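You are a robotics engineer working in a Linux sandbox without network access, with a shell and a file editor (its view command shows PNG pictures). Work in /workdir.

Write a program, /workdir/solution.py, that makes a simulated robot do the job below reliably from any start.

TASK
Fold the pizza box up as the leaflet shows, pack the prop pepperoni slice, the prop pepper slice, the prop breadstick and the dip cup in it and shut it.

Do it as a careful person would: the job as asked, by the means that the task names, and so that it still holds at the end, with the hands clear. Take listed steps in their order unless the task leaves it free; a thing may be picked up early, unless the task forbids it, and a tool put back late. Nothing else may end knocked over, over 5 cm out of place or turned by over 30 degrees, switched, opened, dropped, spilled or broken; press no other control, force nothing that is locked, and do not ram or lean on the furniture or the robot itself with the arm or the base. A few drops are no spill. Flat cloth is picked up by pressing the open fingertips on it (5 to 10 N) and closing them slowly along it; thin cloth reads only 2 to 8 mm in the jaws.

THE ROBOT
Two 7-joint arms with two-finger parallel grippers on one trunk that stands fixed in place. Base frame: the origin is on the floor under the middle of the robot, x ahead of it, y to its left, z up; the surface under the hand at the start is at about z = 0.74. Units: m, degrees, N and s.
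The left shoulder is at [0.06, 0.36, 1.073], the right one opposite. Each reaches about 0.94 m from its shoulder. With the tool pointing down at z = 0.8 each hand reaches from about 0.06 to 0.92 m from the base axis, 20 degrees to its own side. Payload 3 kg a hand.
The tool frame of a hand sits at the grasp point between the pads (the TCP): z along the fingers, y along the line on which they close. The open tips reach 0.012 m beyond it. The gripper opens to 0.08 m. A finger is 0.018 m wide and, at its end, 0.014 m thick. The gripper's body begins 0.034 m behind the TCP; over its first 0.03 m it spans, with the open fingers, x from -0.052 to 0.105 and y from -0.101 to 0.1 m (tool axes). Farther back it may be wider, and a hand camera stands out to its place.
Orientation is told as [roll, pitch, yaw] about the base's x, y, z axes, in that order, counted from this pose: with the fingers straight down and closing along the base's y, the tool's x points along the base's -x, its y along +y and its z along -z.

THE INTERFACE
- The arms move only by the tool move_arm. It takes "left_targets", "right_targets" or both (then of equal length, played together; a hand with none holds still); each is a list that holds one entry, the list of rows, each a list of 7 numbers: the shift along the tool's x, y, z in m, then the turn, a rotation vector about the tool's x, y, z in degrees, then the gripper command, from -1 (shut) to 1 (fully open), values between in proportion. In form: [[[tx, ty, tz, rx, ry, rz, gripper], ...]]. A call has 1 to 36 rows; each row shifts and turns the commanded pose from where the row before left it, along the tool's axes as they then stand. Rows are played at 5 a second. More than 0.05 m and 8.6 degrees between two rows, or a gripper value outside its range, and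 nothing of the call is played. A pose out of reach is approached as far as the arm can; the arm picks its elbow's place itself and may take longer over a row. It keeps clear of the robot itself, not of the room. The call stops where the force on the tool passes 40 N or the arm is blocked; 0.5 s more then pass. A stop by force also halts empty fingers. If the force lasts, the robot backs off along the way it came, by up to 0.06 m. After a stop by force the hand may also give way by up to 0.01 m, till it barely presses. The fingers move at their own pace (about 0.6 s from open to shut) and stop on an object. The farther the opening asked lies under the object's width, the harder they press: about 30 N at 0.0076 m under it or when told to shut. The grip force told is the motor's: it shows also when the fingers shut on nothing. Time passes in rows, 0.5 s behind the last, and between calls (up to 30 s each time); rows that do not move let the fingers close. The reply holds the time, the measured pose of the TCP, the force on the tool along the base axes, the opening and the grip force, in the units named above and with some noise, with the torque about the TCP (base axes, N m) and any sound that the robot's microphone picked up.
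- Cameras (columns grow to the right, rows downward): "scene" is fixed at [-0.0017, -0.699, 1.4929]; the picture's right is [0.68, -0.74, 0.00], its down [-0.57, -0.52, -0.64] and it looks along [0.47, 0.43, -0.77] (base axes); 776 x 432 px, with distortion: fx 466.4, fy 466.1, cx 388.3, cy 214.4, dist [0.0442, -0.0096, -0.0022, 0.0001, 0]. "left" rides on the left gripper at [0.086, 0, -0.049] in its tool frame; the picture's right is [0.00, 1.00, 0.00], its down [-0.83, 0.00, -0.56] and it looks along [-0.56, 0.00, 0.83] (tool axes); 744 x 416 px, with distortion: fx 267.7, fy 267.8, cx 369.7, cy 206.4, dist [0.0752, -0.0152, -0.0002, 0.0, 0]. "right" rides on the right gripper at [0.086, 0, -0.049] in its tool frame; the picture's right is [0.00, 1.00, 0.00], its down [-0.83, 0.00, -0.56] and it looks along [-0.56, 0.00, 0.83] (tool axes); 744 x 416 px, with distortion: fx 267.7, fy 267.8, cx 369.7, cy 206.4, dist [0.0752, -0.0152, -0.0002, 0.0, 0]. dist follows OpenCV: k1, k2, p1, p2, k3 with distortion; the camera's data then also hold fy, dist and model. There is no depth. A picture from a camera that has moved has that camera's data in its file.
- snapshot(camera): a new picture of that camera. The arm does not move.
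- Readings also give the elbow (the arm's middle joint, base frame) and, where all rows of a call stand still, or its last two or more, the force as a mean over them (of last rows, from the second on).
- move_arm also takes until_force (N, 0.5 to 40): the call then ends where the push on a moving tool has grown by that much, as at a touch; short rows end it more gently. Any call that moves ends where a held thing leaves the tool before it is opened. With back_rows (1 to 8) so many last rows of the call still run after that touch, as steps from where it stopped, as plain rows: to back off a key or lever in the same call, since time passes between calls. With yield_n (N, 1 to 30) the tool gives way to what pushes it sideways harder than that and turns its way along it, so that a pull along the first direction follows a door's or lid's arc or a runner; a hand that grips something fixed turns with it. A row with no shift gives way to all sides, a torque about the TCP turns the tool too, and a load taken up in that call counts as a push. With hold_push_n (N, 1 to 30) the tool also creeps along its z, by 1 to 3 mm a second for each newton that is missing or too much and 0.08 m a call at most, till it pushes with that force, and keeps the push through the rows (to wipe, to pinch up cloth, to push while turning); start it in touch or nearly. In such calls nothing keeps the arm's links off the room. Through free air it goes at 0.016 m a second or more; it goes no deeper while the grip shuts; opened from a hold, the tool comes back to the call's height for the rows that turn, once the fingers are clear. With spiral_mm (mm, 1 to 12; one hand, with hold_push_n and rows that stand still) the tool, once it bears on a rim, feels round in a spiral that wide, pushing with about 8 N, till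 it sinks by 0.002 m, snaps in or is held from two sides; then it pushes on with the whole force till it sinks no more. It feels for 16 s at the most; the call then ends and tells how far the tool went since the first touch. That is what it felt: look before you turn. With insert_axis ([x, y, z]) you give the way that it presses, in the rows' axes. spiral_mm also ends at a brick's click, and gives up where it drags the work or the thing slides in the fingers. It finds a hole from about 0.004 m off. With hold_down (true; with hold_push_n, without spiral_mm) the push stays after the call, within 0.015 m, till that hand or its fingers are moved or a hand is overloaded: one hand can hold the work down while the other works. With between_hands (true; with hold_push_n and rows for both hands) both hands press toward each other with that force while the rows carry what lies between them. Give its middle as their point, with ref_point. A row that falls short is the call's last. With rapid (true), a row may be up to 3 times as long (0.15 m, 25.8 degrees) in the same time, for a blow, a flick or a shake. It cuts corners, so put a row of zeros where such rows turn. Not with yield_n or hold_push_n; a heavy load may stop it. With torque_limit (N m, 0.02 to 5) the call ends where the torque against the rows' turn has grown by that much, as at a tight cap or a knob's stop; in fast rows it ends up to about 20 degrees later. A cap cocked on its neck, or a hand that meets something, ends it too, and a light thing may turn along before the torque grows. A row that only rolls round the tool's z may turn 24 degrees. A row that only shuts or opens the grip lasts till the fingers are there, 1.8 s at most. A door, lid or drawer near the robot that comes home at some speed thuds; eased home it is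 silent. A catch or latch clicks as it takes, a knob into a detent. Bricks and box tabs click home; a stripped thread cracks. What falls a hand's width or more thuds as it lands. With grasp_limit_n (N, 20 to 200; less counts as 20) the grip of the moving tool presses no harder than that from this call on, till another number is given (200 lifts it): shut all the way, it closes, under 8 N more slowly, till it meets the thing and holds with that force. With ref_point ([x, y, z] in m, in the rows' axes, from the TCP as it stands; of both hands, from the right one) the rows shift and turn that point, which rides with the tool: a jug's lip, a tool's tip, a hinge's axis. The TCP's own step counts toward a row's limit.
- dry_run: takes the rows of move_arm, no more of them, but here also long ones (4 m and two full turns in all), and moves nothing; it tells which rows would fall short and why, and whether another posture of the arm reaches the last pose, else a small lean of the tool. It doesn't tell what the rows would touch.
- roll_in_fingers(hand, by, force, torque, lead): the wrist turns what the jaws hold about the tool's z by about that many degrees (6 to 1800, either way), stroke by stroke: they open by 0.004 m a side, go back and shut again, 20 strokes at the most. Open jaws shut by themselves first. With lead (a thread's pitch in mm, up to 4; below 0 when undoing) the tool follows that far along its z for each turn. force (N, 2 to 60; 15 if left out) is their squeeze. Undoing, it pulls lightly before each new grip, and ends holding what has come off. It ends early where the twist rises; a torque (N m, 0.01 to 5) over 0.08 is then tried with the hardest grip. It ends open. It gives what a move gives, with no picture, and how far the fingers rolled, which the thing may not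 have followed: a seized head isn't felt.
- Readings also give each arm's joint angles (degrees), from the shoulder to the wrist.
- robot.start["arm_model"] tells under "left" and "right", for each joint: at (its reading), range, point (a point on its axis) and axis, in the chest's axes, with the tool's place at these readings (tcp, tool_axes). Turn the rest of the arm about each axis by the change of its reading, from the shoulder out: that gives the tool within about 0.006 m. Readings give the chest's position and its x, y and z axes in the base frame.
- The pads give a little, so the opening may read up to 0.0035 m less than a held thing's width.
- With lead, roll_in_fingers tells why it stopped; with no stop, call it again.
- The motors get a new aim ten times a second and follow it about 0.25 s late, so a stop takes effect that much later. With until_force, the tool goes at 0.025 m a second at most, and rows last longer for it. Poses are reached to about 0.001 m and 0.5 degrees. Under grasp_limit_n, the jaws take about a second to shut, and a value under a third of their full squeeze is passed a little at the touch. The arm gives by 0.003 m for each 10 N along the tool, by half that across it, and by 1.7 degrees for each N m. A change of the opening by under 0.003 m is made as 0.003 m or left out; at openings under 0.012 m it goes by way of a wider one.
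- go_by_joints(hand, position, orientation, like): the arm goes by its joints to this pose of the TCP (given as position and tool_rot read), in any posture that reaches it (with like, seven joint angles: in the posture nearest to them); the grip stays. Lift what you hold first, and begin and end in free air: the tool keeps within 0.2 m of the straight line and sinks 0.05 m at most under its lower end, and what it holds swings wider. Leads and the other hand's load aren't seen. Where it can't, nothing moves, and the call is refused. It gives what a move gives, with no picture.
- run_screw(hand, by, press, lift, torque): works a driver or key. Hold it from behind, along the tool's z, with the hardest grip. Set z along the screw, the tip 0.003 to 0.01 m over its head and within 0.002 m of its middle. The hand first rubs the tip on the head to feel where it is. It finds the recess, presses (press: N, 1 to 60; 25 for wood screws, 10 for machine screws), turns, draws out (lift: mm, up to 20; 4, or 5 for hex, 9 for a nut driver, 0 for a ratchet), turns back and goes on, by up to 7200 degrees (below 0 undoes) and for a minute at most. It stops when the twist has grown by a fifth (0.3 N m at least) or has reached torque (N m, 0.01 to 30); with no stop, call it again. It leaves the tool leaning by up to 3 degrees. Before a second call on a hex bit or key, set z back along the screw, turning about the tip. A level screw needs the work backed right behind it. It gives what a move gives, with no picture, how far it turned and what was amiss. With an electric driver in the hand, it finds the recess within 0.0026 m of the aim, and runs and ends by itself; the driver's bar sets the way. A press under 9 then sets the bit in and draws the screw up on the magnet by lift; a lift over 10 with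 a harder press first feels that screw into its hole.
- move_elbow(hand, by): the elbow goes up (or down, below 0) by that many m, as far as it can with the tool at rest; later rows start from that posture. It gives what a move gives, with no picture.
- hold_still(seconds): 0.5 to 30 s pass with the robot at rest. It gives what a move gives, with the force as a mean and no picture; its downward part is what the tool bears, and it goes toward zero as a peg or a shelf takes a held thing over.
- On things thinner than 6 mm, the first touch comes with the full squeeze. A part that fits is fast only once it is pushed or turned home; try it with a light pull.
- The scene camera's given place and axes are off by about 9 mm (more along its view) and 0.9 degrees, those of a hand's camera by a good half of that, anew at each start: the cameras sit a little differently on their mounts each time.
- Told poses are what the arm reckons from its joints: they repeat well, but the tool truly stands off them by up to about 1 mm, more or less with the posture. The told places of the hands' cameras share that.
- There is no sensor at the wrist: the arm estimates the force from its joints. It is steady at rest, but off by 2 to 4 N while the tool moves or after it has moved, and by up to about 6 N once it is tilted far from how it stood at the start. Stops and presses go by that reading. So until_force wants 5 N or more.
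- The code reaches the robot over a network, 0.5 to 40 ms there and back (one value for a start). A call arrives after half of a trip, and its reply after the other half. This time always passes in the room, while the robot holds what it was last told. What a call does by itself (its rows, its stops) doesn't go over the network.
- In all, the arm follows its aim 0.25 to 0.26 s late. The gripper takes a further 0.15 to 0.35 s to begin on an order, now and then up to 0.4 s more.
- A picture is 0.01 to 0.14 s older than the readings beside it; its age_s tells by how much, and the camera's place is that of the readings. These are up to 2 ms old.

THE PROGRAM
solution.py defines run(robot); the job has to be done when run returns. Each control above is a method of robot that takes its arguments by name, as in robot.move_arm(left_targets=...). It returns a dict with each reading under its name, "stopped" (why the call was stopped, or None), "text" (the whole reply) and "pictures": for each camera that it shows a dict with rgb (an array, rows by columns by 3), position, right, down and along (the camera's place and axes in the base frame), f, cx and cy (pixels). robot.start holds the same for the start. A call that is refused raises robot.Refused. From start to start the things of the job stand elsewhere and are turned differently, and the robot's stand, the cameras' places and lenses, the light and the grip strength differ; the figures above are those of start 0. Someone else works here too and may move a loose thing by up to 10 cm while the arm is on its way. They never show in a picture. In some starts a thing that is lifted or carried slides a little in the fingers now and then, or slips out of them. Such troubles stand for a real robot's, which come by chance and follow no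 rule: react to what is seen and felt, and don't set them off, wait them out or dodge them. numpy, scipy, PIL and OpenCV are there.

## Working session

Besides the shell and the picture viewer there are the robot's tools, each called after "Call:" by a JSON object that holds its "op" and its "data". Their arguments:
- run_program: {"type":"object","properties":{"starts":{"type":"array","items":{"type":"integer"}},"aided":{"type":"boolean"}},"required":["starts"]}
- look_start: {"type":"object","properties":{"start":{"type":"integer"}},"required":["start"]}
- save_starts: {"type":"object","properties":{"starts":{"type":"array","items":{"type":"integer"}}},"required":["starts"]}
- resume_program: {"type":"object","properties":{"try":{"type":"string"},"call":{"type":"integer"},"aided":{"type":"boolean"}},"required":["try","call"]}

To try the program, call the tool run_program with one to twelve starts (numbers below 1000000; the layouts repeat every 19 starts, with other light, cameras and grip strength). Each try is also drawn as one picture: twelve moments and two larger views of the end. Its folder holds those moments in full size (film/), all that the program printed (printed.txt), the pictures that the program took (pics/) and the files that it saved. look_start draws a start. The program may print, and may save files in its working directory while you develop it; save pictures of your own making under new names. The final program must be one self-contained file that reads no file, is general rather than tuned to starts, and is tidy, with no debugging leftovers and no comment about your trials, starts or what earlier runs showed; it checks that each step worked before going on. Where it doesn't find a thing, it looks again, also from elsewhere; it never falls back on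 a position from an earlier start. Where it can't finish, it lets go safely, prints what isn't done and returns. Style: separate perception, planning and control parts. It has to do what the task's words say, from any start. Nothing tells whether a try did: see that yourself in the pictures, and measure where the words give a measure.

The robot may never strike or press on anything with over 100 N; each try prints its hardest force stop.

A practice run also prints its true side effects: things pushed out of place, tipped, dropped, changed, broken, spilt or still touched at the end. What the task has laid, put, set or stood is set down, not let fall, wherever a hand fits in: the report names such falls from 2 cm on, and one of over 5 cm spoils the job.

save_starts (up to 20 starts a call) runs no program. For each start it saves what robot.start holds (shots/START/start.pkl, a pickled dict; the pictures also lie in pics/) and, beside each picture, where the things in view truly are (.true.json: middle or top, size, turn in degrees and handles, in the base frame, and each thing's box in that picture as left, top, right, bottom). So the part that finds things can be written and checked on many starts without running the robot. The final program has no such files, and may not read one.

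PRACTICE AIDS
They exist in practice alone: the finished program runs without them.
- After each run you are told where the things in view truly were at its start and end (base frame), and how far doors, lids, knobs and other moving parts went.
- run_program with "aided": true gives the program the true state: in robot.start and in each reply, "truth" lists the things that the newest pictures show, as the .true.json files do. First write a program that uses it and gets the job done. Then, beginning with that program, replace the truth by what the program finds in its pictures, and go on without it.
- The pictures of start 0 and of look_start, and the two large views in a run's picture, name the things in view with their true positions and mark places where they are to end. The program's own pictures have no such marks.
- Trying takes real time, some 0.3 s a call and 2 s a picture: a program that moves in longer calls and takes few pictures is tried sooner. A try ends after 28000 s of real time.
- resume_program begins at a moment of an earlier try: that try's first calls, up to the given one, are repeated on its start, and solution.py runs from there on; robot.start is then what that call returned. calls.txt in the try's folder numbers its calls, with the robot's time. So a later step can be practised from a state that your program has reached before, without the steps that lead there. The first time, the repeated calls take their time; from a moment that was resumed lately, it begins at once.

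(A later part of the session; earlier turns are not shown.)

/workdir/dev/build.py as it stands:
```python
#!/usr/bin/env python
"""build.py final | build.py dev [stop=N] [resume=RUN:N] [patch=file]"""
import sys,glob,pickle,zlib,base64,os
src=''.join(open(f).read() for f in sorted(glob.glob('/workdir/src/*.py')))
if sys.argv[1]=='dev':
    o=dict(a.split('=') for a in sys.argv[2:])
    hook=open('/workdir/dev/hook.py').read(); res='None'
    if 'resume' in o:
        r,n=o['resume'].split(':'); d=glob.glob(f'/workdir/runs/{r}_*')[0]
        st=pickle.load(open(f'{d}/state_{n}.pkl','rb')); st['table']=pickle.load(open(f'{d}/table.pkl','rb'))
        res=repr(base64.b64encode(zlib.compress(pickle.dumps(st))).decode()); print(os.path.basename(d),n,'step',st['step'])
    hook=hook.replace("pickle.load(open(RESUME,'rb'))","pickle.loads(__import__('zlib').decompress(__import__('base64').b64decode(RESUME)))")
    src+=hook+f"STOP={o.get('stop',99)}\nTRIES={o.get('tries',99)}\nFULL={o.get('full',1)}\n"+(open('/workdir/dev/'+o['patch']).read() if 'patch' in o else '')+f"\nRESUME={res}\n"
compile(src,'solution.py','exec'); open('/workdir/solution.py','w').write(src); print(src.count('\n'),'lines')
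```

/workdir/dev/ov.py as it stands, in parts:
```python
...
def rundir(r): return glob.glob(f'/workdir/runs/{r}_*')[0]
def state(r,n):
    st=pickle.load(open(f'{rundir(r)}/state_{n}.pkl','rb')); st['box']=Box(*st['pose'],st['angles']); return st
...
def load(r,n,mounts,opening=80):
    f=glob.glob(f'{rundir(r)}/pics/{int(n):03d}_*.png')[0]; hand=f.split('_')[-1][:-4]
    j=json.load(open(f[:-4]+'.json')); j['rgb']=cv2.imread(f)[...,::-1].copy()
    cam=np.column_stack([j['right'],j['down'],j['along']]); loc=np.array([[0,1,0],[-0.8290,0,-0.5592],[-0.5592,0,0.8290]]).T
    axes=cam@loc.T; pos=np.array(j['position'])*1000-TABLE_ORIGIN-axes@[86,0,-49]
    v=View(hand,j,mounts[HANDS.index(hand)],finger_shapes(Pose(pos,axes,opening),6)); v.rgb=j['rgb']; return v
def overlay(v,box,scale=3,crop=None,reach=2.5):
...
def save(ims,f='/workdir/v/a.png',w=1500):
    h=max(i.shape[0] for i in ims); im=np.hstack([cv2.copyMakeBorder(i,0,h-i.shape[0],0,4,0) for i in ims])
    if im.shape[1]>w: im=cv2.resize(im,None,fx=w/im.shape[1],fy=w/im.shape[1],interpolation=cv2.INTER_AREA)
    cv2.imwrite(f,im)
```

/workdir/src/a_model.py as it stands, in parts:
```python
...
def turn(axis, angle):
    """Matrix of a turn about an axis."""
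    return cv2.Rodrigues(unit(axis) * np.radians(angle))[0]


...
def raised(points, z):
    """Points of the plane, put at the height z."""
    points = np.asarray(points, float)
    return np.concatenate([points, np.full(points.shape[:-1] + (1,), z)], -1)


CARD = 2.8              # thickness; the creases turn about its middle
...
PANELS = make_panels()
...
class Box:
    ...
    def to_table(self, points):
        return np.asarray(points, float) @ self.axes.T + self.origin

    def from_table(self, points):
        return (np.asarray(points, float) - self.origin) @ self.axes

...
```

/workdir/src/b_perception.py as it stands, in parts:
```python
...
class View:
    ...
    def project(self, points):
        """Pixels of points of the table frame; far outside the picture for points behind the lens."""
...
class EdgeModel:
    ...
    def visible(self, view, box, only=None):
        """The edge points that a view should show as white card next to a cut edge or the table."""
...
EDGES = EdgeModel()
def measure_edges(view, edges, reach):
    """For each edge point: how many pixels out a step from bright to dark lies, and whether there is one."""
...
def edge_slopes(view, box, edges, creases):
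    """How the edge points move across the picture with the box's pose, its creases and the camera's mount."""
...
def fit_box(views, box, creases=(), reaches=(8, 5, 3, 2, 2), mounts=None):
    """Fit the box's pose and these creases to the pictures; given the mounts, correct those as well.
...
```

Call:
{"op": "run_program", "data": {"starts": [0,1,2], "aided": true}}

```text
start 0: the program ran to its end; ended at 368 s after 402 calls; force stops 0; side effects: none; picture: runs/079_start0/film.png
truly, at the start (base frame, m): pizza box middle [0.456, -0.199, 0.741], turned 151.0 degrees; prop pepperoni slice middle [0.454, 0.226, 0.751], turned 161.0 degrees; pizza box inside top [0.455, -0.2, 0.743], turned 151.0 degrees; prop pepper slice middle [0.678, 0.07, 0.751], turned 87.0 degrees; prop breadstick middle [0.653, 0.163, 0.751], turned 122.0 degrees; dip cup middle [0.371, 0.108, 0.753], turned -60.0 degrees; pizza box left front ear middle [0.618, -0.15, 0.741], turned to -0.0 degrees (shut 90.0, open 0.0); pizza box left side middle [0.558, -0.256, 0.741], turned to 0.0 degrees (shut 90.0, open 0.0); pizza box front wall middle [0.516, -0.092, 0.741], turned to -0.0 degrees (shut 90.0, open 0.0); pizza box wall top middle [0.53, -0.067, 0.741], turned to -0.0 degrees (shut 90.0, open 0.0); pizza box inner wall middle [0.544, -0.043, 0.741], turned to 0.0 degrees (shut 90.0, open 0.0); leaflet middle [0.853, -0.268, 0.873], turned -86.0 degrees; pizza box left back ear middle [0.498, -0.362, 0.741], turned to 0.0 degrees (shut 90.0, open 0.0); pizza box back wall middle [0.395, -0.305, 0.741], turned to -0.0 degrees (shut 90.0, open 0.0); pizza box right front ear middle [0.414, -0.035, 0.741], turned to -0.0 degrees (shut 90.0, open 0.0);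 pizza box right side middle [0.353, -0.141, 0.741], turned to 0.0 degrees (shut 90.0, open 0.0)
truly, at the end (base frame, m): pizza box middle [0.482, -0.118, 0.742], turned 157.0 degrees; prop pepperoni slice middle [0.315, 0.224, 0.751], turned 176.0 degrees; pizza box inside top [0.481, -0.12, 0.743], turned 157.0 degrees; prop pepper slice middle [0.678, 0.07, 0.751], turned 87.0 degrees; prop breadstick middle [0.682, 0.195, 0.751], turned 167.0 degrees; dip cup middle [0.266, 0.123, 0.753], turned -150.0 degrees; pizza box lid middle [0.389, -0.339, 0.742], turned to 0.0 degrees (shut 90.0, open 0.0); pizza box right lid wing middle [0.289, -0.301, 0.742], turned to 0.0 degrees (shut 90.0, open 0.0); pizza box back wall middle [0.434, -0.231, 0.742], turned to -0.0 degrees (shut 90.0, open 0.0); pizza box left lid wing middle [0.486, -0.384, 0.742], turned to 0.0 degrees (shut 90.0, open 0.0); pizza box lid flap middle [0.345, -0.443, 0.742], turned to -0.1 degrees (shut 90.0, open 0.0); pizza box right front ear middle [0.421, 0.04, 0.742], turned to 0.0 degrees (shut 90.0, open 0.0); pizza box inner wall middle [0.551, 0.047, 0.741], turned to 0.0 degrees (shut 90.0, open 0.0); pizza box right back ear middle [0.327, -0.185, 0.742], turned to 0.0 degrees (shut 90.0, open 0.0); pizza box wall top middle [0.54, 0.021, 0.741], turned to 0.0 degrees (shut 90.0, open 0.0); pizza box left back ear middle [0.542, -0.276, 0.742], turned to 0.0 degrees (shut 90.0, open 0.0)
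truly, parts that move: pizza box left front ear turns from 90 (shut) to 0 (open) degrees: -0 at the start, -0 to -0 on the way, 0 at the end; pizza box left side turns from 90 (shut) to 0 (open) degrees: 0 at the start, 0 to 0 on the way, 0 at the end; pizza box front wall turns from 90 (shut) to 0 (open) degrees: -0 at the start, -0 to -0 on the way, 0 at the end; pizza box wall top turns from 90 (shut) to 0 (open) degrees: -0 at the start, -0 to -0 on the way, 0 at the end; pizza box inner wall turns from 90 (shut) to 0 (open) degrees: 0 at the start, 0 to 0 on the way, 0 at the end; pizza box left back ear turns from 90 (shut) to 0 (open) degrees: 0 at the start, 0 to 0 on the way, 0 at the end; pizza box back wall turns from 90 (shut) to 0 (open) degrees: -0 at the start, -0 to -0 on the way, -0 at the end; pizza box right front ear turns from 90 (shut) to 0 (open) degrees: -0 at the start, -0 to -0 on the way, 0 at the end
bring the box to its place: a pose was out of reach
bring the box to its place: a pose was out of reach
bring the box to its place: a pose was out of reach
bring the box to its place: a pose was out of reach
bring the box to its place: a pose was out of reach
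bring the box to its place: a pose was out of reach
bring the box to its place: a pose was out of reach
bring the box to its place: a pose was out of reach
bring the box to its place: a pose was out of reach
bring the box to its place: a pose was out of reach
bring the box to its place: a pose was out of reach
STOPPED lay the blank out : could not bring the box to its place
clicks 0 cpu 10 real 421s

start 1: the program ran to its end; ended at 933 s after 921 calls; force stops 0; side effects: none; picture: runs/079_start1/film.png
truly, at the start (base frame, m): pizza box middle [0.555, -0.224, 0.741], turned 174.0 degrees; prop pepperoni slice middle [0.566, 0.167, 0.751], turned 0.0 degrees; pizza box inside top [0.555, -0.226, 0.743], turned 174.0 degrees; prop pepper slice middle [0.709, 0.087, 0.751], turned -121.0 degrees; prop breadstick middle [0.54, 0.056, 0.751], turned -166.0 degrees; dip cup middle [0.737, 0.233, 0.753], turned -179.0 degrees; pizza box inner wall middle [0.573, -0.045, 0.741], turned to 0.0 degrees (shut 90.0, open 0.0); pizza box back wall middle [0.543, -0.346, 0.741], turned to -0.0 degrees (shut 90.0, open 0.0); pizza box left back ear middle [0.659, -0.357, 0.741], turned to 0.0 degrees (shut 90.0, open 0.0); pizza box left side middle [0.671, -0.236, 0.741], turned to 0.0 degrees (shut 90.0, open 0.0); pizza box wall top middle [0.57, -0.074, 0.741], turned to -0.0 degrees (shut 90.0, open 0.0); pizza box right front ear middle [0.45, -0.091, 0.741], turned to -0.0 degrees (shut 90.0, open 0.0); pizza box front wall middle [0.567, -0.102, 0.741], turned to -0.0 degrees (shut 90.0, open 0.0); pizza box lid middle [0.531, -0.462, 0.741], turned to 0.0 degrees (shut 90.0, open 0.0); pizza box left lid wing middle [0.637, -0.476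, 0.741], turned to 0.0 degrees (shut 90.0, open 0.0); pizza box right back ear middle [0.426, -0.334, 0.741], turned to 0.0 degrees (shut 90.0, open 0.0)
truly, at the end (base frame, m): pizza box middle [0.491, 0.095, 0.741], turned -179.0 degrees; pizza box wall top middle [0.489, 0.189, 0.793], turned to 85.4 degrees (shut 90.0, open 0.0); pizza box right front ear middle [0.426, 0.187, 0.767], turned to 89.6 degrees (shut 90.0, open 0.0); pizza box lid flap middle [0.489, 0.18, 0.774], turned to 88.0 degrees (shut 90.0, open 0.0); pizza box front wall middle [0.489, 0.192, 0.767], turned to 89.5 degrees (shut 90.0, open 0.0); pizza box inner wall middle [0.489, 0.185, 0.768], turned to 93.8 degrees (shut 90.0, open 0.0); pizza box lid middle [0.491, 0.088, 0.794], turned to 91.6 degrees (shut 90.0, open 0.0); pizza box right lid wing middle [0.405, 0.09, 0.774], turned to 94.6 degrees (shut 90.0, open 0.0); pizza box right side middle [0.399, 0.093, 0.767], turned to 89.6 degrees (shut 90.0, open 0.0); pizza box left side middle [0.582, 0.097, 0.767], turned to 89.5 degrees (shut 90.0, open 0.0); pizza box right back ear middle [0.43, 0.0, 0.767], turned to 89.4 degrees (shut 90.0, open 0.0); pizza box back wall middle [0.493, -0.003, 0.767], turned to 87.5 degrees (shut 90.0, open 0.0)
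truly, parts that move: pizza box inner wall turns from 90 (shut) to 0 (open) degrees: 0 at the start, 0 to 108.4 on the way, 93.8 at the end; pizza box back wall turns from 90 (shut) to 0 (open) degrees: -0 at the start, -0.9 to 90.5 on the way, 87.5 at the end; pizza box left back ear turns from 90 (shut) to 0 (open) degrees: 0 at the start, -10 to 149.9 on the way, 89.4 at the end; pizza box left side turns from 90 (shut) to 0 (open) degrees: 0 at the start, 0 to 139.4 on the way, 89.5 at the end; pizza box wall top turns from 90 (shut) to 0 (open) degrees: -0 at the start, -0 to 98.2 on the way, 85.4 at the end; pizza box right front ear turns from 90 (shut) to 0 (open) degrees: -0 at the start, -17.8 to 148.8 on the way, 89.6 at the end; pizza box front wall turns from 90 (shut) to 0 (open) degrees: -0 at the start, -0 to 91.3 on the way, 89.5 at the end; pizza box lid turns from 90 (shut) to 0 (open) degrees: 0 at the start, -1.6 to 91.6 on the way, 91.6 at the end
clear the props away: stopped in row 5 (left hand): the force on the tool changed by as much as was asked; the commanded pose now lies on the row's line, as far along as the tool got
lock the front wall: stopped in row 3 (left hand): the held thing left the tool; the commanded pose is now the measured one
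ALL DONE
clicks 2 cpu 27 real 1333s

start 2: the program ran to its end; ended at 892 s after 856 calls; force stops 0; side effects: none; picture: runs/079_start2/film.png
truly, at the start (base frame, m): pizza box middle [0.619, -0.096, 0.741], turned 175.0 degrees; prop pepperoni slice middle [0.863, 0.255, 0.751], turned -178.0 degrees; pizza box inside top [0.619, -0.098, 0.743], turned 175.0 degrees; prop pepper slice middle [0.635, 0.196, 0.751], turned -89.0 degrees; prop breadstick middle [0.702, 0.346, 0.751], turned 120.0 degrees; dip cup middle [0.475, 0.231, 0.753], turned 51.0 degrees; pizza box back wall middle [0.609, -0.218, 0.741], turned to -0.0 degrees (shut 90.0, open 0.0); pizza box left side middle [0.736, -0.105, 0.741], turned to 0.0 degrees (shut 90.0, open 0.0); pizza box right side middle [0.502, -0.086, 0.741], turned to 0.0 degrees (shut 90.0, open 0.0); pizza box left back ear middle [0.726, -0.227, 0.741], turned to 0.0 degrees (shut 90.0, open 0.0); pizza box right back ear middle [0.493, -0.208, 0.741], turned to 0.0 degrees (shut 90.0, open 0.0); pizza box front wall middle [0.629, 0.026, 0.741], turned to -0.0 degrees (shut 90.0, open 0.0); pizza box right front ear middle [0.512, 0.036, 0.741], turned to -0.0 degrees (shut 90.0, open 0.0); pizza box inner wall middle [0.633, 0.083, 0.741], turned to 0.0 degrees (shut 90.0, open 0.0); pizza box wall top middle [0.631, 0.055, 0.741], turned to -0.0 degrees (shut 90.0, open 0.0); pizza box left front ear middle [0.745, 0.017, 0.741], turned to -0.0 degrees (shut 90.0, open 0.0)
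truly, at the end (base frame, m): pizza box middle [0.488, 0.094, 0.741], turned -178.0 degrees; pizza box wall top middle [0.485, 0.188, 0.793], turned to 84.6 degrees (shut 90.0, open 0.0); pizza box right front ear middle [0.423, 0.186, 0.767], turned to 89.6 degrees (shut 90.0, open 0.0); pizza box lid flap middle [0.485, 0.179, 0.775], turned to 88.0 degrees (shut 90.0, open 0.0); pizza box front wall middle [0.485, 0.191, 0.767], turned to 89.5 degrees (shut 90.0, open 0.0); pizza box inner wall middle [0.485, 0.184, 0.768], turned to 94.5 degrees (shut 90.0, open 0.0); pizza box lid middle [0.488, 0.087, 0.794], turned to 91.5 degrees (shut 90.0, open 0.0); pizza box right lid wing middle [0.402, 0.088, 0.774], turned to 94.5 degrees (shut 90.0, open 0.0); pizza box right side middle [0.396, 0.091, 0.767], turned to 89.5 degrees (shut 90.0, open 0.0); pizza box left side middle [0.579, 0.097, 0.767], turned to 89.4 degrees (shut 90.0, open 0.0); pizza box right back ear middle [0.427, -0.001, 0.767], turned to 89.4 degrees (shut 90.0, open 0.0); pizza box back wall middle [0.491, -0.004, 0.767], turned to 87.5 degrees (shut 90.0, open 0.0)
truly, parts that move: pizza box back wall turns from 90 (shut) to 0 (open) degrees: -0 at the start, -0.8 to 90.5 on the way, 87.5 at the end; pizza box left side turns from 90 (shut) to 0 (open) degrees: 0 at the start, 0 to 139.8 on the way, 89.4 at the end; pizza box right side turns from 90 (shut) to 0 (open) degrees: 0 at the start, 0 to 143 on the way, 89.5 at the end; pizza box left back ear turns from 90 (shut) to 0 (open) degrees: 0 at the start, -10.8 to 147.7 on the way, 89.4 at the end; pizza box right back ear turns from 90 (shut) to 0 (open) degrees: 0 at the start, -19 to 153.4 on the way, 89.4 at the end; pizza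 box front wall turns from 90 (shut) to 0 (open) degrees: -0 at the start, -0 to 91.2 on the way, 89.5 at the end; pizza box right front ear turns from 90 (shut) to 0 (open) degrees: -0 at the start, -19 to 148.8 on the way, 89.6 at the end; pizza box inner wall turns from 90 (shut) to 0 (open) degrees: 0 at the start, 0 to 107.8 on the way, 94.5 at the end
pack the pepper slice: the fingers did not close on the prop
ALL DONE
clicks 2 cpu 24 real 1223s
```

```bash
cd /workdir && cat > dev/tr.py <<'E'
import sys,glob,re
run=sys.argv[1]; d=glob.glob(f'/workdir/runs/{run.split(":")[0]}_start{run.split(":")[1] if ":" in run else "*"}')[0]
a,b=int(sys.argv[2]),int(sys.argv[3]); show=sys.argv[4] if len(sys.argv)>4 else 'lr'
for l in open(d+'/trace.txt'):
    m=re.match(r'(\d+) (\S+) t=(\d+) (l \[.*?\] F\[.*?\] w\S+) (r \[.*?\] F\[.*?\] w\S+) (J\[.*?\] \[.*?\])(.*)',l.rstrip())
    if m and a<=int(m[1])<=b:
        if 'q' in show and m[2].split(':')[0] in ('go','swing','lift'): continue
        f=lambda s: re.sub(r'F\[(.*?)\]',lambda k:'F['+' '.join(f'{float(x):.0f}' for x in k[1].split())+']',s)
        t=m[7].replace('the commanded pose is now the measured one','').replace('(the readings are from after the stop)','').replace('the force on the tool changed by as much as was asked; the commanded pose now lies on the row\'s line, as far along as the tool got','TOUCH').replace('out of reach, approached as far as the arm can','OOR')
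        print(re.sub(r' +',' ',f"{m[1]} {m[2].split(':')[0]} t{m[3]} {f(m[4]) if 'l' in show else ''} {f(m[5]) if 'r' in show else ''} {m[6] if 'j' in show else ''}{t[:170]}").replace('[ ','['))
E
sed -i "s/def rundir(r): .*/def rundir(r): return glob.glob(f'\/workdir\/runs\/{r.split(\":\")[0]}_start{r.split(\":\")[1] if \":\" in r else \"*\"}')[0]/" dev/ov.py
sed -i "s/r,n=o\['resume'\].split(':'); d=glob.glob(f'\/workdir\/runs\/{r}_\*')\[0\]/r,*k,n=o['resume'].split(':'); d=glob.glob(f'\/workdir\/runs\/{r}_start{k[0] if k else \"*\"}')[0]/" dev/build.py
head -12 runs/079_start0/looks.txt | cut -c1-330; for s in 1 2; do echo == $s; cut -c1-140 runs/079_start$s/looks.txt; done
```

```text
#26 t15 find places 470.0 q0.00 [ 456.1 -196.1  -29.5] err[ 0.6  2.8 -0. ] 
#36 t26  q0.97 [ 455.9 -196.2  -29.5] err[ 0.3  2.6 -0.1] 
  park pepperoni [453.7 225.6 161. ]->[314. 224.]
  park breadstic [653.7 164.2 122.4]->[682. 196.]
  park dip cup [371.4 109.1  91.2]->[266. 124.]
#103 t98  q0.97 [ 456.  -196.1  -29.5] err[ 0.5  2.7 -0.1] 
#126 t119  q0.96 [ 482.  -115.9  -22.9] err[ 0.4  2.4 -0. ] 
   SETBACK 134 push:1238 t=127 l [ 233.  -320.6   37.7] F[-1.1  0.1  2.1] w0.0 r [ 399.4 -540.4  300. ] F[-0.7 -2.   0. ] w79.6 J[ 50 56 32 86 -36 48 72] [ 5 -31 -32 150 -18 59 -13] left hand out of reach, approached as far as the arm can: row 3 (row 3: the arm would meet the robot's body; short by 0.006 m and 0.0 degrees)
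#151 t139  q0.95 [ 481.9 -116.2  -22.8] err[ 0.3  2.1 -0. ] 
   SETBACK 159 push:1238 t=146 l [ 231.7 -321.3   38.8] F[0.5 2.4 1.3] w0.0 r [ 399.9 -539.9  300.4] F[-2.  -2.2 -0.5] w79.6 J[ 48 57 34 86 -39 49 74] [ 3 -31 -29 150 -17 58 -14] left hand out of reach, approached as far as the arm can: row 3 (row 3: the arm would meet the robot's body; short by 0.005 m and 0.0 degrees)
#176 t159  q0.96 [ 482.  -116.   -22.9] err[ 0.4  2.3 -0. ] 
   SETBACK 184 push:1238 t=166 l [ 232.8 -321.3   38.9] F[0.7 0.6 1.6] w0.0 r [ 400.1 -539.9  299.8] F[-0.8  0.1  0.5] w79.6 J[ 48 57 35 86 -39 49 73] [ 2 -30 -29 150 -17 58 -14] left hand out of reach, approached as far as the arm can: row 3 (row 3: the arm would meet the robot's body; short by 0.005 m and 0.0 degrees)
== 1
#26 t14 find places 500.0 q0.00 [ 555.3 -220.9   -5.6] err[0.6 3.3 0.2] 
#34 t23  q0.93 [ 554.9 -221.7   -5.6] err[0.3 2.4 0.1] 
  park pepperoni [565.2 167.5 180. ]->[566. 284.]
   SETBACK 59 pick_up:1438 t=47 l [541.1  55.9  33.7] F[-1.8  1.4  1.1] w49.7 r [ 450.2 -471.4  239.9] F[-0.1  0.5  2.2] w79.9 J[ 33 33 0 12
#74 t56  q0.96 [ 554.9 -221.8   -5.5] err[0.3 2.3 0.2] 
  park breadstic [488.3  65.2  19.5]->[438. 292.]
#101 t80  q0.97 [ 554.8 -221.7   -5.5] err[0.2 2.4 0.2] 
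#124 t102  q0.96 [ 537.2 -106.3    4.3] err[-0.1  2.4  0.2] 
#151 t127  q0.96 [ 496.8 -108.1    4.3] err[-0.2  2.4  0.2] 
#174 t143  q0.96 [ 491.1 -107.2    1.4] err[-0.1  2.5  0.1] 
#216 t167  q0.97 [ 491.1 -107.6    1.5] err[-0.1  2.1  0.2] 
#216 t167 lay  mounts [ 1.5 -2.9 -1.3 -0.1  0.1 -0.   3.1  2.4 -3.6  0.4  0.5 -1. ] q0.97 [ 491.1 -107.6    1.5] err[-0.1  2.1  0.2] 
#276 t237  q0.86 [ 493.9 -108.9    3.2] err[-0.2  1.9  0.1] NS=84/84
#323 t294  q0.84 [ 492.7 -107.8    3.7] err[-0.2  2.3  0.1] FS=83/83
#370 t355  q0.86 [ 492.6 -107.9    3.7] err[-0.4  2.2  0.2] NFE=90/88 FFE=88/87
#417 t418  q0.93 [ 492.2 -107.9    3.8] err[-0.3  2.2  0.2] NBE=89/90 FBE=88/89
   SETBACK 453 roll_front:1363 t=449 l [486.4 -22.8  26.5] F[-1.2 -0.2  3.8] w23.3 r [ 404.3 -171.4   34.2] F[-0.8  0.5 -1. ] w2.6 J[ 63 37 
#476 t465  q0.89 [ 494.8 -103.6    2.6] err[-0.1  1.7  0.2] Fr=53/52 Top=77/56 In=8/34
#565 t535  q0.96 [ 493.7 -102.5    2.9] err[-0.2  1.4  0.2] Fr=90/89 Top=89/86 In=90/93
#584 t551  q0.88 [495.2  96.6  -0.1] err[-0.3  2.   0.2] 
#634 t607  q0.93 [495.1  95.7  -0.1] err[-0.2  1.   0.2] Fl=81/80
#684 t670  q0.94 [494.   95.1   0.7] err[0.1 0.5 0.2] NW=94/95
#731 t726  q0.90 [490.5  96.    1.4] err[-0.2  0.3  0.3] FW=94/95
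#766 t772  q0.91 [490.7  95.3   1.2] err[ -0.1 -11.    0.7] Bk=40/-0 Lid=10/11
#793 t802  q0.93 [490.6  95.1   1.3] err[-0.2  0.2  0.1] 
#822 t830  q0.93 [490.4  95.3   1.4] err[-0.1  0.5  0. ] 
#849 t857  q0.93 [490.4  95.    1.3] err[-0.1  0.1 -0. ] 
#876 t882  q0.93 [490.4  95.4   1.3] err[-0.   0.6 -0. ] 
#921 t933  q0.82 [490.5  95.4   1.3] err[-0.4  0.4  0.1] Bk=88/88 Lid=91/92 FS=92/89
== 2
#26 t16 find places 500.0 q0.00 [618.  -93.3  -4.6] err[-0.9  2.7  0. ] 
#34 t24  q0.96 [618.3 -93.4  -4.6] err[-0.7  2.6  0. ] 
  park dip cup [474.4 230.8  90.9]->[474. 272.]
  park pepper sl [635.5 197.2  90.8]->[674. 196.]
#80 t68  q0.95 [618.6 -93.6  -4.6] err[-0.4  2.4  0.1] 
#105 t91  q0.97 [502.4 -86.5  -2.1] err[-0.2  2.2 -0.1] 
#128 t108  q0.96 [ 501.5 -110.    -2.1] err[-0.7  2.4  0. ] 
#168 t131  q0.98 [ 501.1 -110.2   -2. ] err[-1.1  2.2  0.1] 
#168 t131 lay  mounts [ 3.9 -5.6 -7.5 -0.2  0.  -0.3 -6.   2.6  6.4 -0.2 -0.1  0.1] q0.98 [ 501.1 -110.2   -2. ] err[-1.1  2.2  0.1] 
#216 t189  q0.86 [ 502.9 -110.3   -1.5] err[-1.1  2.3 -0. ] NS=85/85
#263 t244  q0.82 [ 502.1 -109.3   -0.8] err[-0.9  2.4 -0. ] FS=84/83
#310 t306  q0.83 [ 502.  -109.3   -0.8] err[-0.9  2.3  0.1] NFE=91/88 FFE=88/87
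#357 t369  q0.88 [ 501.8 -109.6   -0.7] err[-1.   2.1  0.1] NBE=90/91 FBE=87/88
#446 t438  q0.92 [ 503.  -109.8   -0.9] err[-0.8  1.8 -0. ] Fr=90/90 Top=89/85 In=90/94
#465 t455  q0.87 [494.6  96.8   0. ] err[-0.7  2.1 -0.1] 
#515 t510  q0.92 [494.3  95.7   0. ] err[-1.1  1.1 -0.1] Fl=81/79
#565 t573  q0.89 [493.8  94.5   0.8] err[-0.5  0.2  0.2] NW=94/95
#612 t632  q0.90 [490.7  95.2   1.4] err[-0.6 -0.2  0. ] FW=95/94
#647 t677  q0.89 [490.1  93.7   1.4] err[ -1.1 -11.9   0.7] Bk=42/-0 Lid=12/11
  park pepperoni [863.5 255.8   2.3]->[810. 276.] left lean w74
#674 t704  q0.85 [490.4  93.6   1.3] err[-0.8 -0.   0. ] 
#701 t734  q0.89 [487.8  93.7   1.4] err[-0.8 -0.   0. ] 
   SETBACK 709 pick_up:1440 t=747 l [672.1 197.2  21.8] F[-0.4 -0.9  0.5] w0.0 r [ 419.3 -288.4  291.9] F[1.  1.3 1.6] w80.0 J[ 8 42 7 106 -
#728 t760  q0.90 [487.8  93.4   1.2] err[-0.8 -0.4 -0.2] 
#757 t788  q0.88 [486.4  94.1   1.6] err[-0.8  0.1 -0.1] 
#786 t818  q0.90 [486.5  94.2   1.6] err[-0.7  0.2 -0.1] 
#813 t843  q0.91 [486.4  94.    1.7] err[-0.8 -0.  -0.1] 
#856 t892  q0.83 [486.9  94.    1.7] err[-0.9 -0.1 -0.1] Bk=88/88 Lid=91/92 Fl=75/88 FS=92/89
```

```bash
cd /workdir && cat > /tmp/t.py <<'E'
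import sys; sys.path.insert(0,'/workdir/dev')
from ov import *
for r in ('079:0','079:1','079:2','071'):
    log=pickle.load(open(rundir(r)+'/truth.pkl','rb')); th={}
    for n,cam,t,w in log[:6]:
        for x in t or []: th[x['name']]=x
    c=np.array(th['pizza box']['centre'])*1000; R=turn(Z,th['pizza box']['yaw']-180)
    print(r,th['pizza box'].get('size'),th['pizza box']['yaw'])
    print('  '+'; '.join(f"{k[10:]} {((np.array(x['pivot'])*1000-c)@R)[:2]}" for k,x in sorted(th.items()) if 'pivot' in x))
print(th['pizza box lid'])
E
python /tmp/t.py
```

```text
079:0 [0.183, 0.193, 0.003] 151.0
  back wall [ -1.3 -96.7]; front wall [ 0.4 96.3]; inner wall [  0.1 154.4]; left back ear [116.4 -94.4]; left front ear [118.3  91.9]; left lid wing [  85.  -239.9]; left side [90.9 -1.1]; lid [  -1.8 -147.3]; lid flap [  -2.9 -330.9]; right back ear [-119.2  -92.4]; right front ear [-117.2   93.9]; right lid wing [ -89.2 -239.2]; right side [-91.8   0.6]
079:1 [0.183, 0.193, 0.003] 174.0
  back wall [  0.1 -96.5]; front wall [-1.1 96.4]; left back ear [118.4 -93.1]; left lid wing [  87.5 -239.2]; left side [91.4  0.6]; lid [   0.4 -147.8]; lid flap [   1.6 -330.6]; right back ear [-117.8  -93.8]; right front ear [-118.3   92.1]; right lid wing [ -86.4 -240.3]; right side [-91.4  -0.6]
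079:2 [0.183, 0.193, 0.003] 175.0
  back wall [  0.4 -96.3]; front wall [-0.4 96.3]; inner wall [ -1.5 154.5]; left lid wing [  88.1 -238.2]; lid [   0.9 -147.5]; lid flap [   1.8 -330.1]; right back ear [-117.3  -93.6]; right front ear [-118.5   92. ]; right lid wing [ -85.5 -239.4]; right side [-91.3  -1. ]; wall top [ -0.9 147.5]
071 [0.183, 0.193, 0.003] 177.0
  back wall [  0.1 -97.1]; front wall [-0.  96.1]; inner wall [ -1.1 154.2]; left back ear [ 98.1 -95. ]; left front ear [99.4 91.3]; left lid wing [  65.7 -240.9]; left side [72.2 -1.2]; lid [  -0.3 -147.2]; lid flap [   0.3 -330.4]; right back ear [-116.3  -93.2]; right front ear [-117.   93.]; right lid wing [ -86.6 -239.9]; right side [-92.1   0.2]; wall top [ -0.7 147.2]
{'name': 'pizza box lid', 'centre': [0.502, -0.355, 0.742], 'moves': 'turns', 'axis': [-1.0, 0.05, 0.0], 'pivot': [0.506, -0.263, 0.742], 'now': -0.0, 'shut_open': [90.0, 0.0]}
```

```bash
cd /workdir && cat > /tmp/t.py <<'E'
import sys; sys.path.insert(0,'/workdir/dev')
from ov import *
for r in ('079:0','079:1','079:2','064'):
    try: log=pickle.load(open(rundir(r)+'/truth.pkl','rb'))
    except Exception as e: print(e); continue
    th={}
    for n,cam,t,w in log[:6]:
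        for x in t or []: th[x['name']]=x
    print(r,'; '.join(f"{k[10:]} {np.linalg.norm(np.array(x['centre'])-x['pivot'])*2000:.0f}" for k,x in sorted(th.items()) if 'pivot' in x))
import os
st=state('079:1',216); fs=sorted(int(os.path.basename(f).split('_')[0]) for f in glob.glob(rundir('079:1')+'/pics/*.png')); print(fs)
n=[k for k in fs if k<=216][-2:]
vs=[load('079:1',k,st['mounts']) for k in n]
save([overlay(v,st['box'],3) for v in vs],w=1900)
E
python /tmp/t.py; cat runs/064*/printed.txt | head -20 | cut -c1-200
```

```text
079:0 back wall 51; front wall 53; inner wall 49; left back ear 56; left front ear 59; left lid wing 40; left side 52; lid 184; lid flap 41; right back ear 56; right front ear 58; right lid wing 40; right side 53
079:1 back wall 52; front wall 52; left back ear 57; left lid wing 41; left side 50; lid 183; lid flap 42; right back ear 58; right front ear 58; right lid wing 40; right side 52
079:2 back wall 52; front wall 52; inner wall 50; left lid wing 41; lid 183; lid flap 42; right back ear 58; right front ear 60; right lid wing 40; right side 52; wall top 8
064 
[0, 0, 0, 7, 8, 18, 19, 27, 28, 37, 38, 41, 63, 82, 83, 87, 113, 114, 120, 140, 141, 149, 170, 171, 177, 195, 196, 204, 205, 212, 213, 223, 224, 232, 233, 240, 241, 247, 252, 306, 307, 313, 357, 358, 363, 407, 408, 413, 457, 458, 463, 518, 519, 524, 610, 611, 614, 629, 630, 636, 641, 681, 682, 687, 692, 733, 734, 739, 781, 782, 787, 817, 818, 822, 845, 846, 849, 875, 876, 879, 902, 903, 906, 930, 931, 934, 976, 977]
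STOPPED fold the side walls : a pose was out of reach
    122 line_up:1115 t=155 l [421.   30.2 199.9] F[0.7 0.5 0.5] w19.5 r [ 321.5 -369.5  165.7] F[ 4.4  3.  -2.9] w80.0 right hand out of reach, approached as far as the arm can: row 12 (row 12: joint 
clicks 0 real 8s
```

View /workdir/v/a.png

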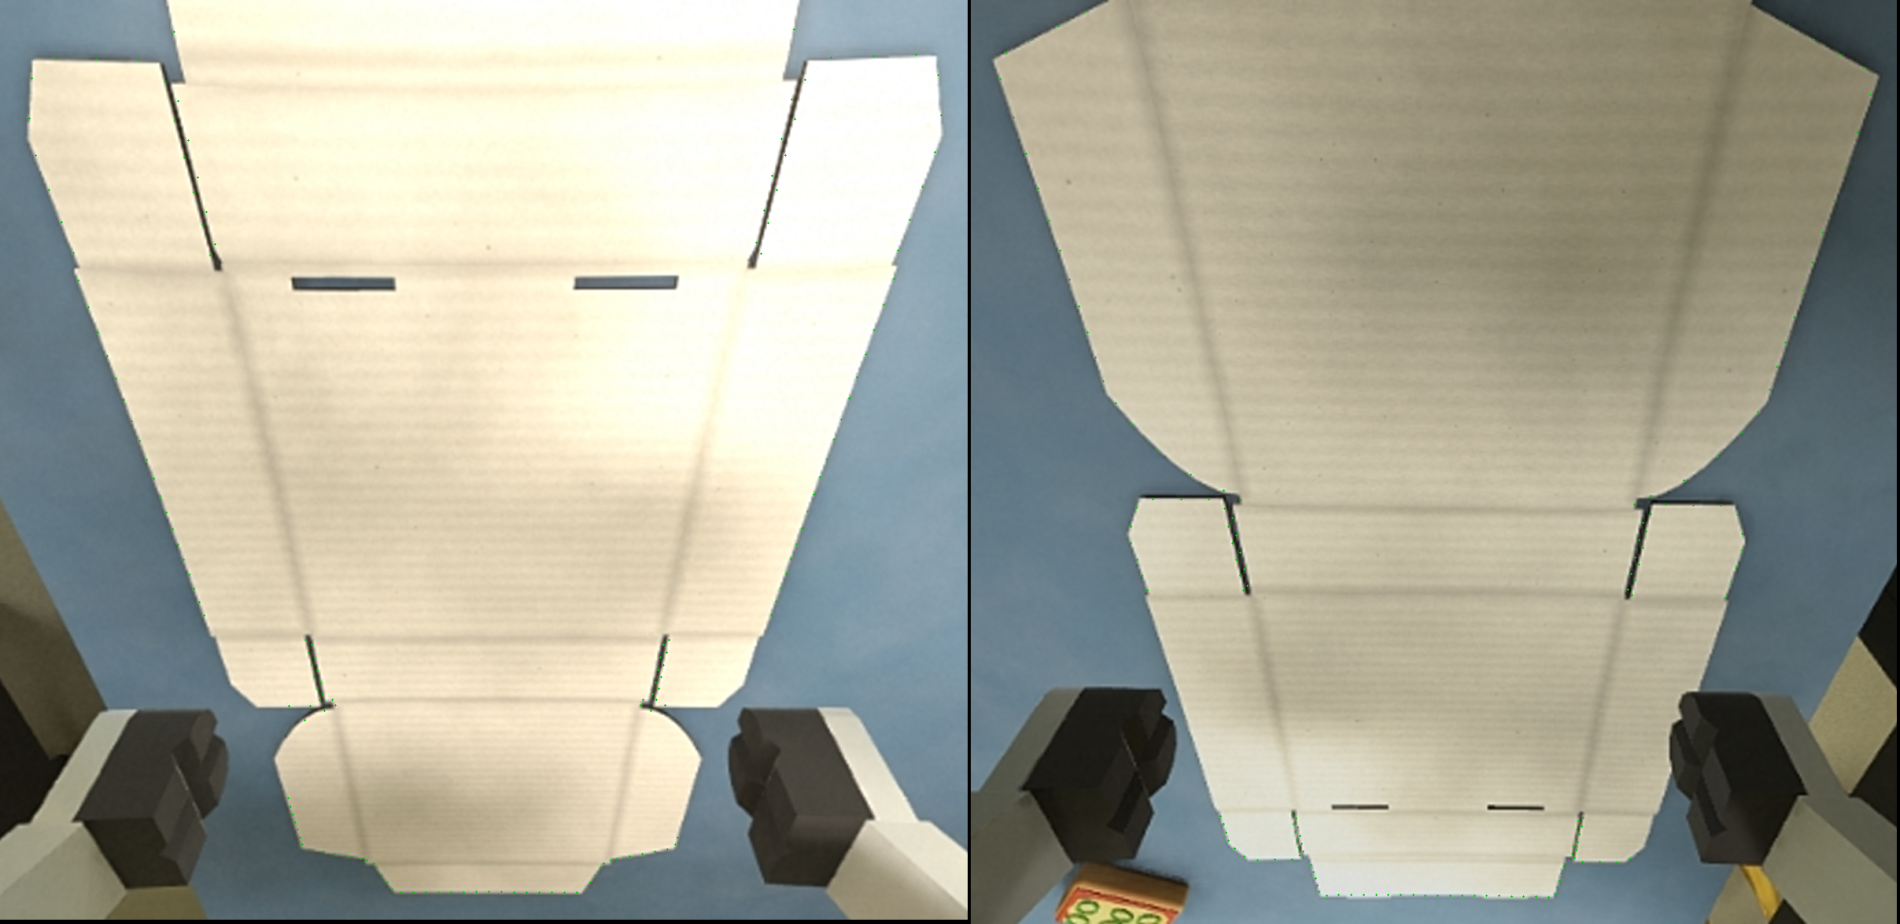

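```bash
cd /workdir && ls runs | sed -n 58,72p | tr '\n' ' '; cat > /tmp/t.py <<'E'
import sys,os; sys.path.insert(0,'/workdir/dev')
from ov import *
def resid(r,n,box=None):
    st=state(r,n); fs=sorted(int(os.path.basename(f).split('_')[0]) for f in glob.glob(rundir(r)+'/pics/*.png'))
    return st,fs
def table_(vs,b):
    acc={}
    for v in vs:
        e=EDGES.visible(v,b)
        off,f=measure_edges(v,e,4); sl=edge_slopes(v,b,e,())
        p=b.from_table(e.points)
        for o,ok,s,q,ow in zip(off,f,sl,p,e.owners):
            if ok and abs(s[1])>2*abs(s[0]): acc.setdefault((v.hand[0],int(round(q[1]/6)*6)),[]).append(o/s[1])
    print('  '+' '.join(f"{k[0]}{k[1]}:{np.median(x):.1f}({len(x)})" for k,x in sorted(acc.items()) if len(x)>5))
for r,n,pics in (('079:1',216,(204,205,212,213,223,224,232,233)),('079:2',168,None)):
    st,fs=resid(r,n)
    if pics is None: pics=[k for k in fs if k<=n+22][-8:]
    print(r,pics,st['pose']); vs=[load(r,k,st['mounts']) for k in pics]; table_(vs,st['box']); table_(vs[-2:],st['box'])
E
python /tmp/t.py; for r in runs/06[1-6]*; do echo $r; grep -h "lay " $r/printed.txt | cut -c1-200; done
```

```text
059_start4 060_start3 061_start3 062_start3 063_start3 064_start3 065_start3 066_start3 067_start3 068_start3 069_start3 070_start3 071_start3 072_start3 073_start3 079:1 (204, 205, 212, 213, 223, 224, 232, 233) [ 491.1 -107.6    1.5]
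  l-372:-0.6(15) l-318:-0.7(8) l-312:-0.6(9) l-156:0.4(6) l-150:-1.1(18) l150:-0.5(24) l204:0.5(46) r-372:-0.0(42) r-318:-0.0(13) r-312:-0.1(13) r-156:0.8(8) r-150:-0.3(27) r150:0.0(15) r204:2.0(24)
  l-150:-0.9(7) l150:-0.6(9) l204:0.3(19) r-372:0.1(15) r-150:0.3(7)
079:2 [162, 163, 170, 171, 179, 180, 188, 189] [ 501.1 -110.2   -2. ]
  l-372:-0.5(15) l-318:0.0(10) l-312:-0.2(9) l-150:-0.8(22) l150:-0.7(34) l204:0.2(53) r-372:0.2(45) r-330:-0.6(6) r-324:0.2(6) r-318:0.2(10) r-312:0.1(11) r-150:0.1(27) r150:1.1(15) r204:0.9(22)
  l-150:-0.6(7) l150:-0.7(12) l204:0.2(19) r-372:0.1(15) r-150:0.2(7)
runs/061_start3
runs/062_start3
#117 t148 lay  mounts [ 2.2  2.2  0.5 -0.  -0.1  0.5 -0.8  0.5 -3.1 -0.6  0.2 -0.1] q0.96 [ 495.1 -115.3   -3.7] err[ 0.1  0.2 -0.1] 
runs/063_start3
runs/064_start3
runs/065_start3
runs/066_start3
```

```bash
cd /workdir && head -5 runs/062*/printed.txt | cut -c1-150; cat > /tmp/t.py <<'E'
import sys,os; sys.path.insert(0,'/workdir/dev')
from ov import *
log=pickle.load(open(rundir('079:1')+'/truth.pkl','rb'))
st=state('079:1',216)
for k in (204,205,212,213,223,224,232,233):
    v=load('079:1',k,st['mounts']); b,q=fit_box([v],st['box'],reaches=(4,3,2)); j=json.load(open(glob.glob(rundir('079:1')+f'/pics/{k}_*.json')[0]))
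    print(k,v.hand,b.pose,f'{q:.2f}',j.get('age_s'),v.told_position)
for n,cam,t,w in log:
    if 170<n<217 and t:
        d={x['name']:x for x in t}; print(n,cam,*[f"{k[10:]} {d[k].get('pivot',d[k]['centre'])}" for k in ('pizza box','pizza box front wall','pizza box lid flap','pizza box lid') if k in d])
print(j.keys(), {k:j[k] for k in j if k not in ('position','right','down','along')})
E
python /tmp/t.py
```

```text
#15 t13 find places 500 q0.00 [ 643.3 -117.5  -30.1] err[-0.1 -0.2  0.1] 
#20 t22  q0.95 [ 643.9 -117.3  -30.1] err[0.5 0.  0.1] 
clear the props away: the fingers did not close on the prop
    25 pick_up:1351 t=33 l [479.  216.9  18.9] F[ 1.4 -0.3  1.3] w0.0 r [ 442.9 -301.8  239.1] F[ 1.   2.2 -0.1] w80.0 
#33 t42  q0.96 [ 643.8 -117.3  -30.1] err[0.4 0.1 0.1] 
204 left [ 490.8 -107.4    1.5] 0.93 0.028 [353.1 -39.5 190.7]
205 right [ 490.8 -107.7    1.4] 0.96 0.042 [ 359.  -338.9  189. ]
212 left [ 490.8 -108.1    1.4] 1.00 0.044 [487.   49.6 230.7]
213 right [ 491.2 -107.6    1.4] 1.00 0.035 [ 497.8 -421.8  228.7]
223 left [ 490.8 -107.6    1.4] 0.90 0.032 [613.4 -18.6 200.5]
224 right [ 490.5 -107.9    1.5] 0.96 0.036 [ 620.8 -347.6  198.6]
232 left [ 490.8 -108.1    1.5] 0.96 0.023 [320.1  28.  288.7]
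233 right [ 490.8 -107.5    1.5] 0.98 0.047 [ 330.4 -369.4  286.2]
173 left  [0.491, -0.11, 0.742] front wall [0.489, -0.013, 0.742] lid flap [0.499, -0.44, 0.742] lid [0.494, -0.257, 0.742]
174 right  [0.491, -0.11, 0.742] front wall [0.489, -0.013, 0.742] lid flap [0.499, -0.44, 0.742] lid [0.494, -0.257, 0.742]
181 left  [0.491, -0.11, 0.742] front wall [0.489, -0.013, 0.742] lid flap [0.499, -0.44, 0.742] lid [0.494, -0.257, 0.742]
182 right  [0.491, -0.11, 0.742] front wall [0.489, -0.013, 0.742] lid flap [0.499, -0.44, 0.742] lid [0.494, -0.257, 0.742]
189 left  [0.491, -0.11, 0.742] front wall [0.489, -0.013, 0.742] lid flap [0.499, -0.44, 0.742] lid [0.494, -0.257, 0.742]
190 right  [0.491, -0.11, 0.742] front wall [0.489, -0.013, 0.742] lid flap [0.499, -0.44, 0.742] lid [0.494, -0.257, 0.742]
199 left  [0.491, -0.11, 0.742] front wall [0.489, -0.013, 0.742] lid flap [0.499, -0.44, 0.742] lid [0.494, -0.257, 0.742]
200 right  [0.491, -0.11, 0.742] front wall [0.489, -0.013, 0.742] lid flap [0.499, -0.44, 0.742] lid [0.494, -0.257, 0.742]
207 left  [0.491, -0.11, 0.742] front wall [0.489, -0.013, 0.742] lid flap [0.499, -0.44, 0.742] lid [0.494, -0.257, 0.742]
208 right  [0.491, -0.11, 0.742] front wall [0.489, -0.013, 0.742] lid flap [0.499, -0.44, 0.742] lid [0.494, -0.257, 0.742]
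215 left  [0.491, -0.11, 0.742] front wall [0.489, -0.013, 0.742] lid flap [0.499, -0.44, 0.742] lid [0.494, -0.257, 0.742]
216 right  [0.491, -0.11, 0.742] front wall [0.489, -0.013, 0.742] lid flap [0.499, -0.44, 0.742] lid [0.494, -0.257, 0.742]
dict_keys(['position', 'right', 'down', 'along', 'f', 'cx', 'cy', 'fy', 'dist', 'model', 'age_s']) {'f': 267.7, 'cx': 369.7, 'cy': 206.4, 'fy': 267.8, 'dist': [0.0752, -0.0152, -0.0002, 0.0, 0], 'model': 'radial', 'age_s': 0.047}
```

```bash
cd /workdir && cat > /tmp/t.py <<'E'
import sys,os; sys.path.insert(0,'/workdir/dev')
from ov import *
ims=[]
for r,n,pics in (('079:1',216,(212,213)),('062',117,None)):
    st=state(r,n); fs=sorted(int(os.path.basename(f).split('_')[0]) for f in glob.glob(rundir(r)+'/pics/*.png'))
    if pics is None: print(fs); pics=[k for k in fs if k<=n+20][-6:-4]
    b=st['box']; print(r,b.pose,pics)
    for k,(v0,v1) in zip(pics,((60,220),(-390,-130))):
        v=load(r,k,st['mounts'])
        P=np.stack(np.meshgrid(np.arange(v0,v1,0.33),np.arange(-150,-40,0.33)),-1)[...,::-1]
        px=np.float32(v.project(b.to_table(raised(P,CARD)))); im=cv2.remap(v.rgb[...,::-1].copy(),px,None,cv2.INTER_CUBIC)
        for p in PANELS.values():
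            o=np.int32((p.outline[:,::-1]-[v0,-150])/0.33); cv2.polylines(im,[o],True,(0,0,255),1)
        ims.append(im)
cv2.imwrite('/workdir/v/a.png',np.vstack([np.hstack(ims[:2]),np.hstack(ims[2:])]))
E
python /tmp/t.py
```

```text
079:1 [ 491.1 -107.6    1.5] (212, 213)
[0, 0, 0, 4, 5, 10, 11, 16, 17, 23, 24, 26, 39, 40, 43, 47, 48, 53, 54, 59, 60, 63, 79, 80, 85, 96, 97, 100, 111, 112, 116, 117, 122, 123, 127, 128, 133, 134, 138, 139]
062 [ 495.1 -115.3   -3.7] [122, 123]
```

View /workdir/v/a.png

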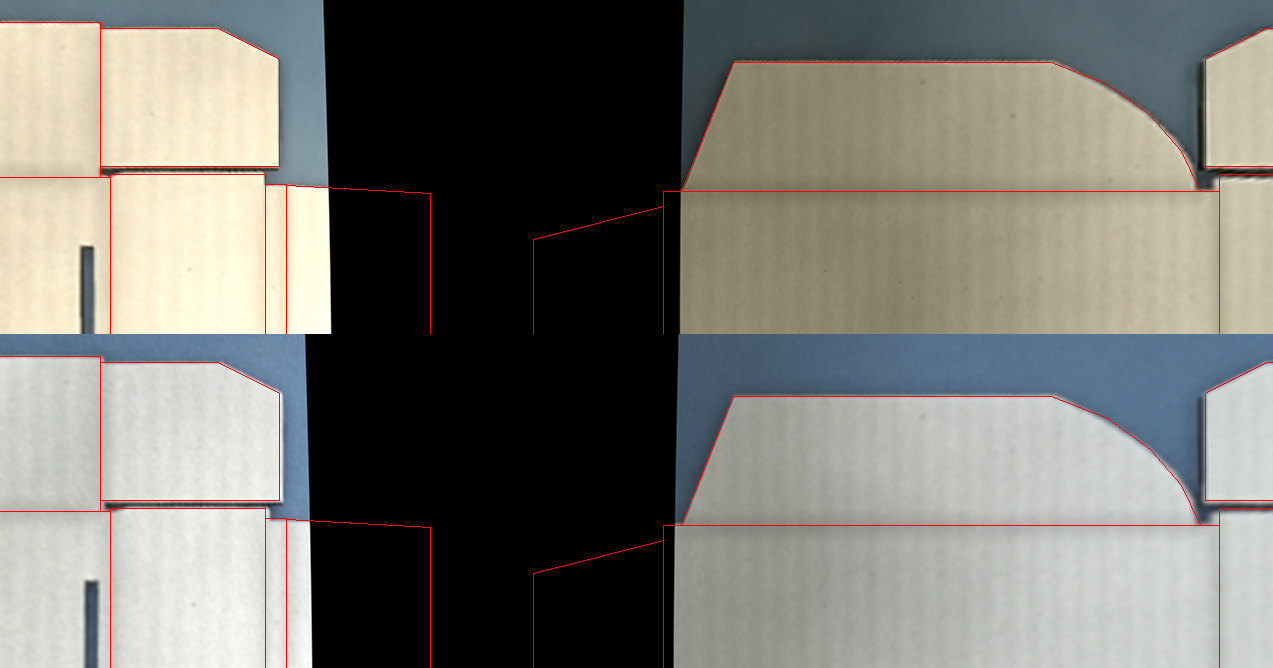

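```bash
cd /workdir && python dev/tr.py 077 449 470 r | grep pry | head -4; for s in 1 2; do echo == $s; n=$(grep -B1 "Fl=" runs/079_start$s/looks.txt | head -1 | cut -d' ' -f1 | tr -d '#'); python dev/tr.py 079:$s $n $((n+24)) r | grep pry | head -4; done; cat > /tmp/t.py <<'E'
import sys,os; sys.path.insert(0,'/workdir/dev')
from ov import *
for s in range(8):
    th={}
    for f in glob.glob(f'/workdir/shots/{s}/**/*.true.json',recursive=True):
        j=json.load(open(f)); j=j if isinstance(j,list) else j.get('things',j)
        for x in j: th[x['name']]=x
    print(s,'; '.join(f"{k[10:]} {np.linalg.norm(np.array(x['centre'])-x['pivot'])*2000:.0f}" for k,x in sorted(th.items()) if 'pivot' in x))
E
python /tmp/t.py 2>&1 | tail -9
```

```text
465 pry t513 r [492.4 -249.5 21.3] F[0 1 -1] w80.0 
467 pry t514 r [493.3 -246.9 13.7] F[1 0 3] w80.0 
469 pry t516 r [493.1 -239.5 13.9] F[1 -6 2] w80.0 
== 1
601 pry t566 r [493.8 -245.5 23. ] F[0 1 2] w79.9 
603 pry t567 r [494.9 -243.2 13.7] F[-2 0 6] w79.9 
605 pry t569 r [495.2 -239. 13.4] F[-2 -14 4] w80.2 
607 pry t572 r [495.2 -233.9 34.2] F[-1 -17 3] w80.2 Fl=29
== 2
482 pry t468 r [496.6 -245.2 22.4] F[0 1 0] w80.0 
484 pry t469 r [494.2 -243.9 14.4] F[-2 -1 4] w80.0 
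486 pry t472 r [494.5 -238.8 14.3] F[-0 -12 0] w80.0 
488 pry t474 r [494.7 -233.1 35.6] F[2 -12 3] w80.0 Fl=30
0 back wall 51; front wall 53; inner wall 49; left back ear 56; left front ear 59; left side 52; right front ear 58; right side 53; wall top 7
1 back wall 52; front wall 52; inner wall 50; left back ear 57; left lid wing 41; left side 50; lid 183; right back ear 58; right front ear 58; wall top 6
2 back wall 52; front wall 52; inner wall 50; left back ear 58; left front ear 58; left side 52; right back ear 58; right front ear 60; right side 52; wall top 8
3 back wall 51; front wall 53; left back ear 57; left lid wing 41; left side 51; lid 183; right back ear 57; right front ear 58; right lid wing 40; right side 51
4 back wall 52; front wall 50; left back ear 58; left side 52; lid 184; right back ear 56; right front ear 58; right lid wing 40; right side 50; wall top 6
5 back wall 51; front wall 52; inner wall 51; left back ear 58; left front ear 60; left side 50; right back ear 57; right front ear 58; right side 51; wall top 7
6 back wall 50; front wall 52; left back ear 56; left lid wing 41; left side 50; lid 182; right back ear 58; right front ear 58; right lid wing 40; right side 52
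7 back wall 52; front wall 50; inner wall 50; left side 50; lid 184; right back ear 56; right front ear 60; right lid wing 41; right side 52; wall top 6
```

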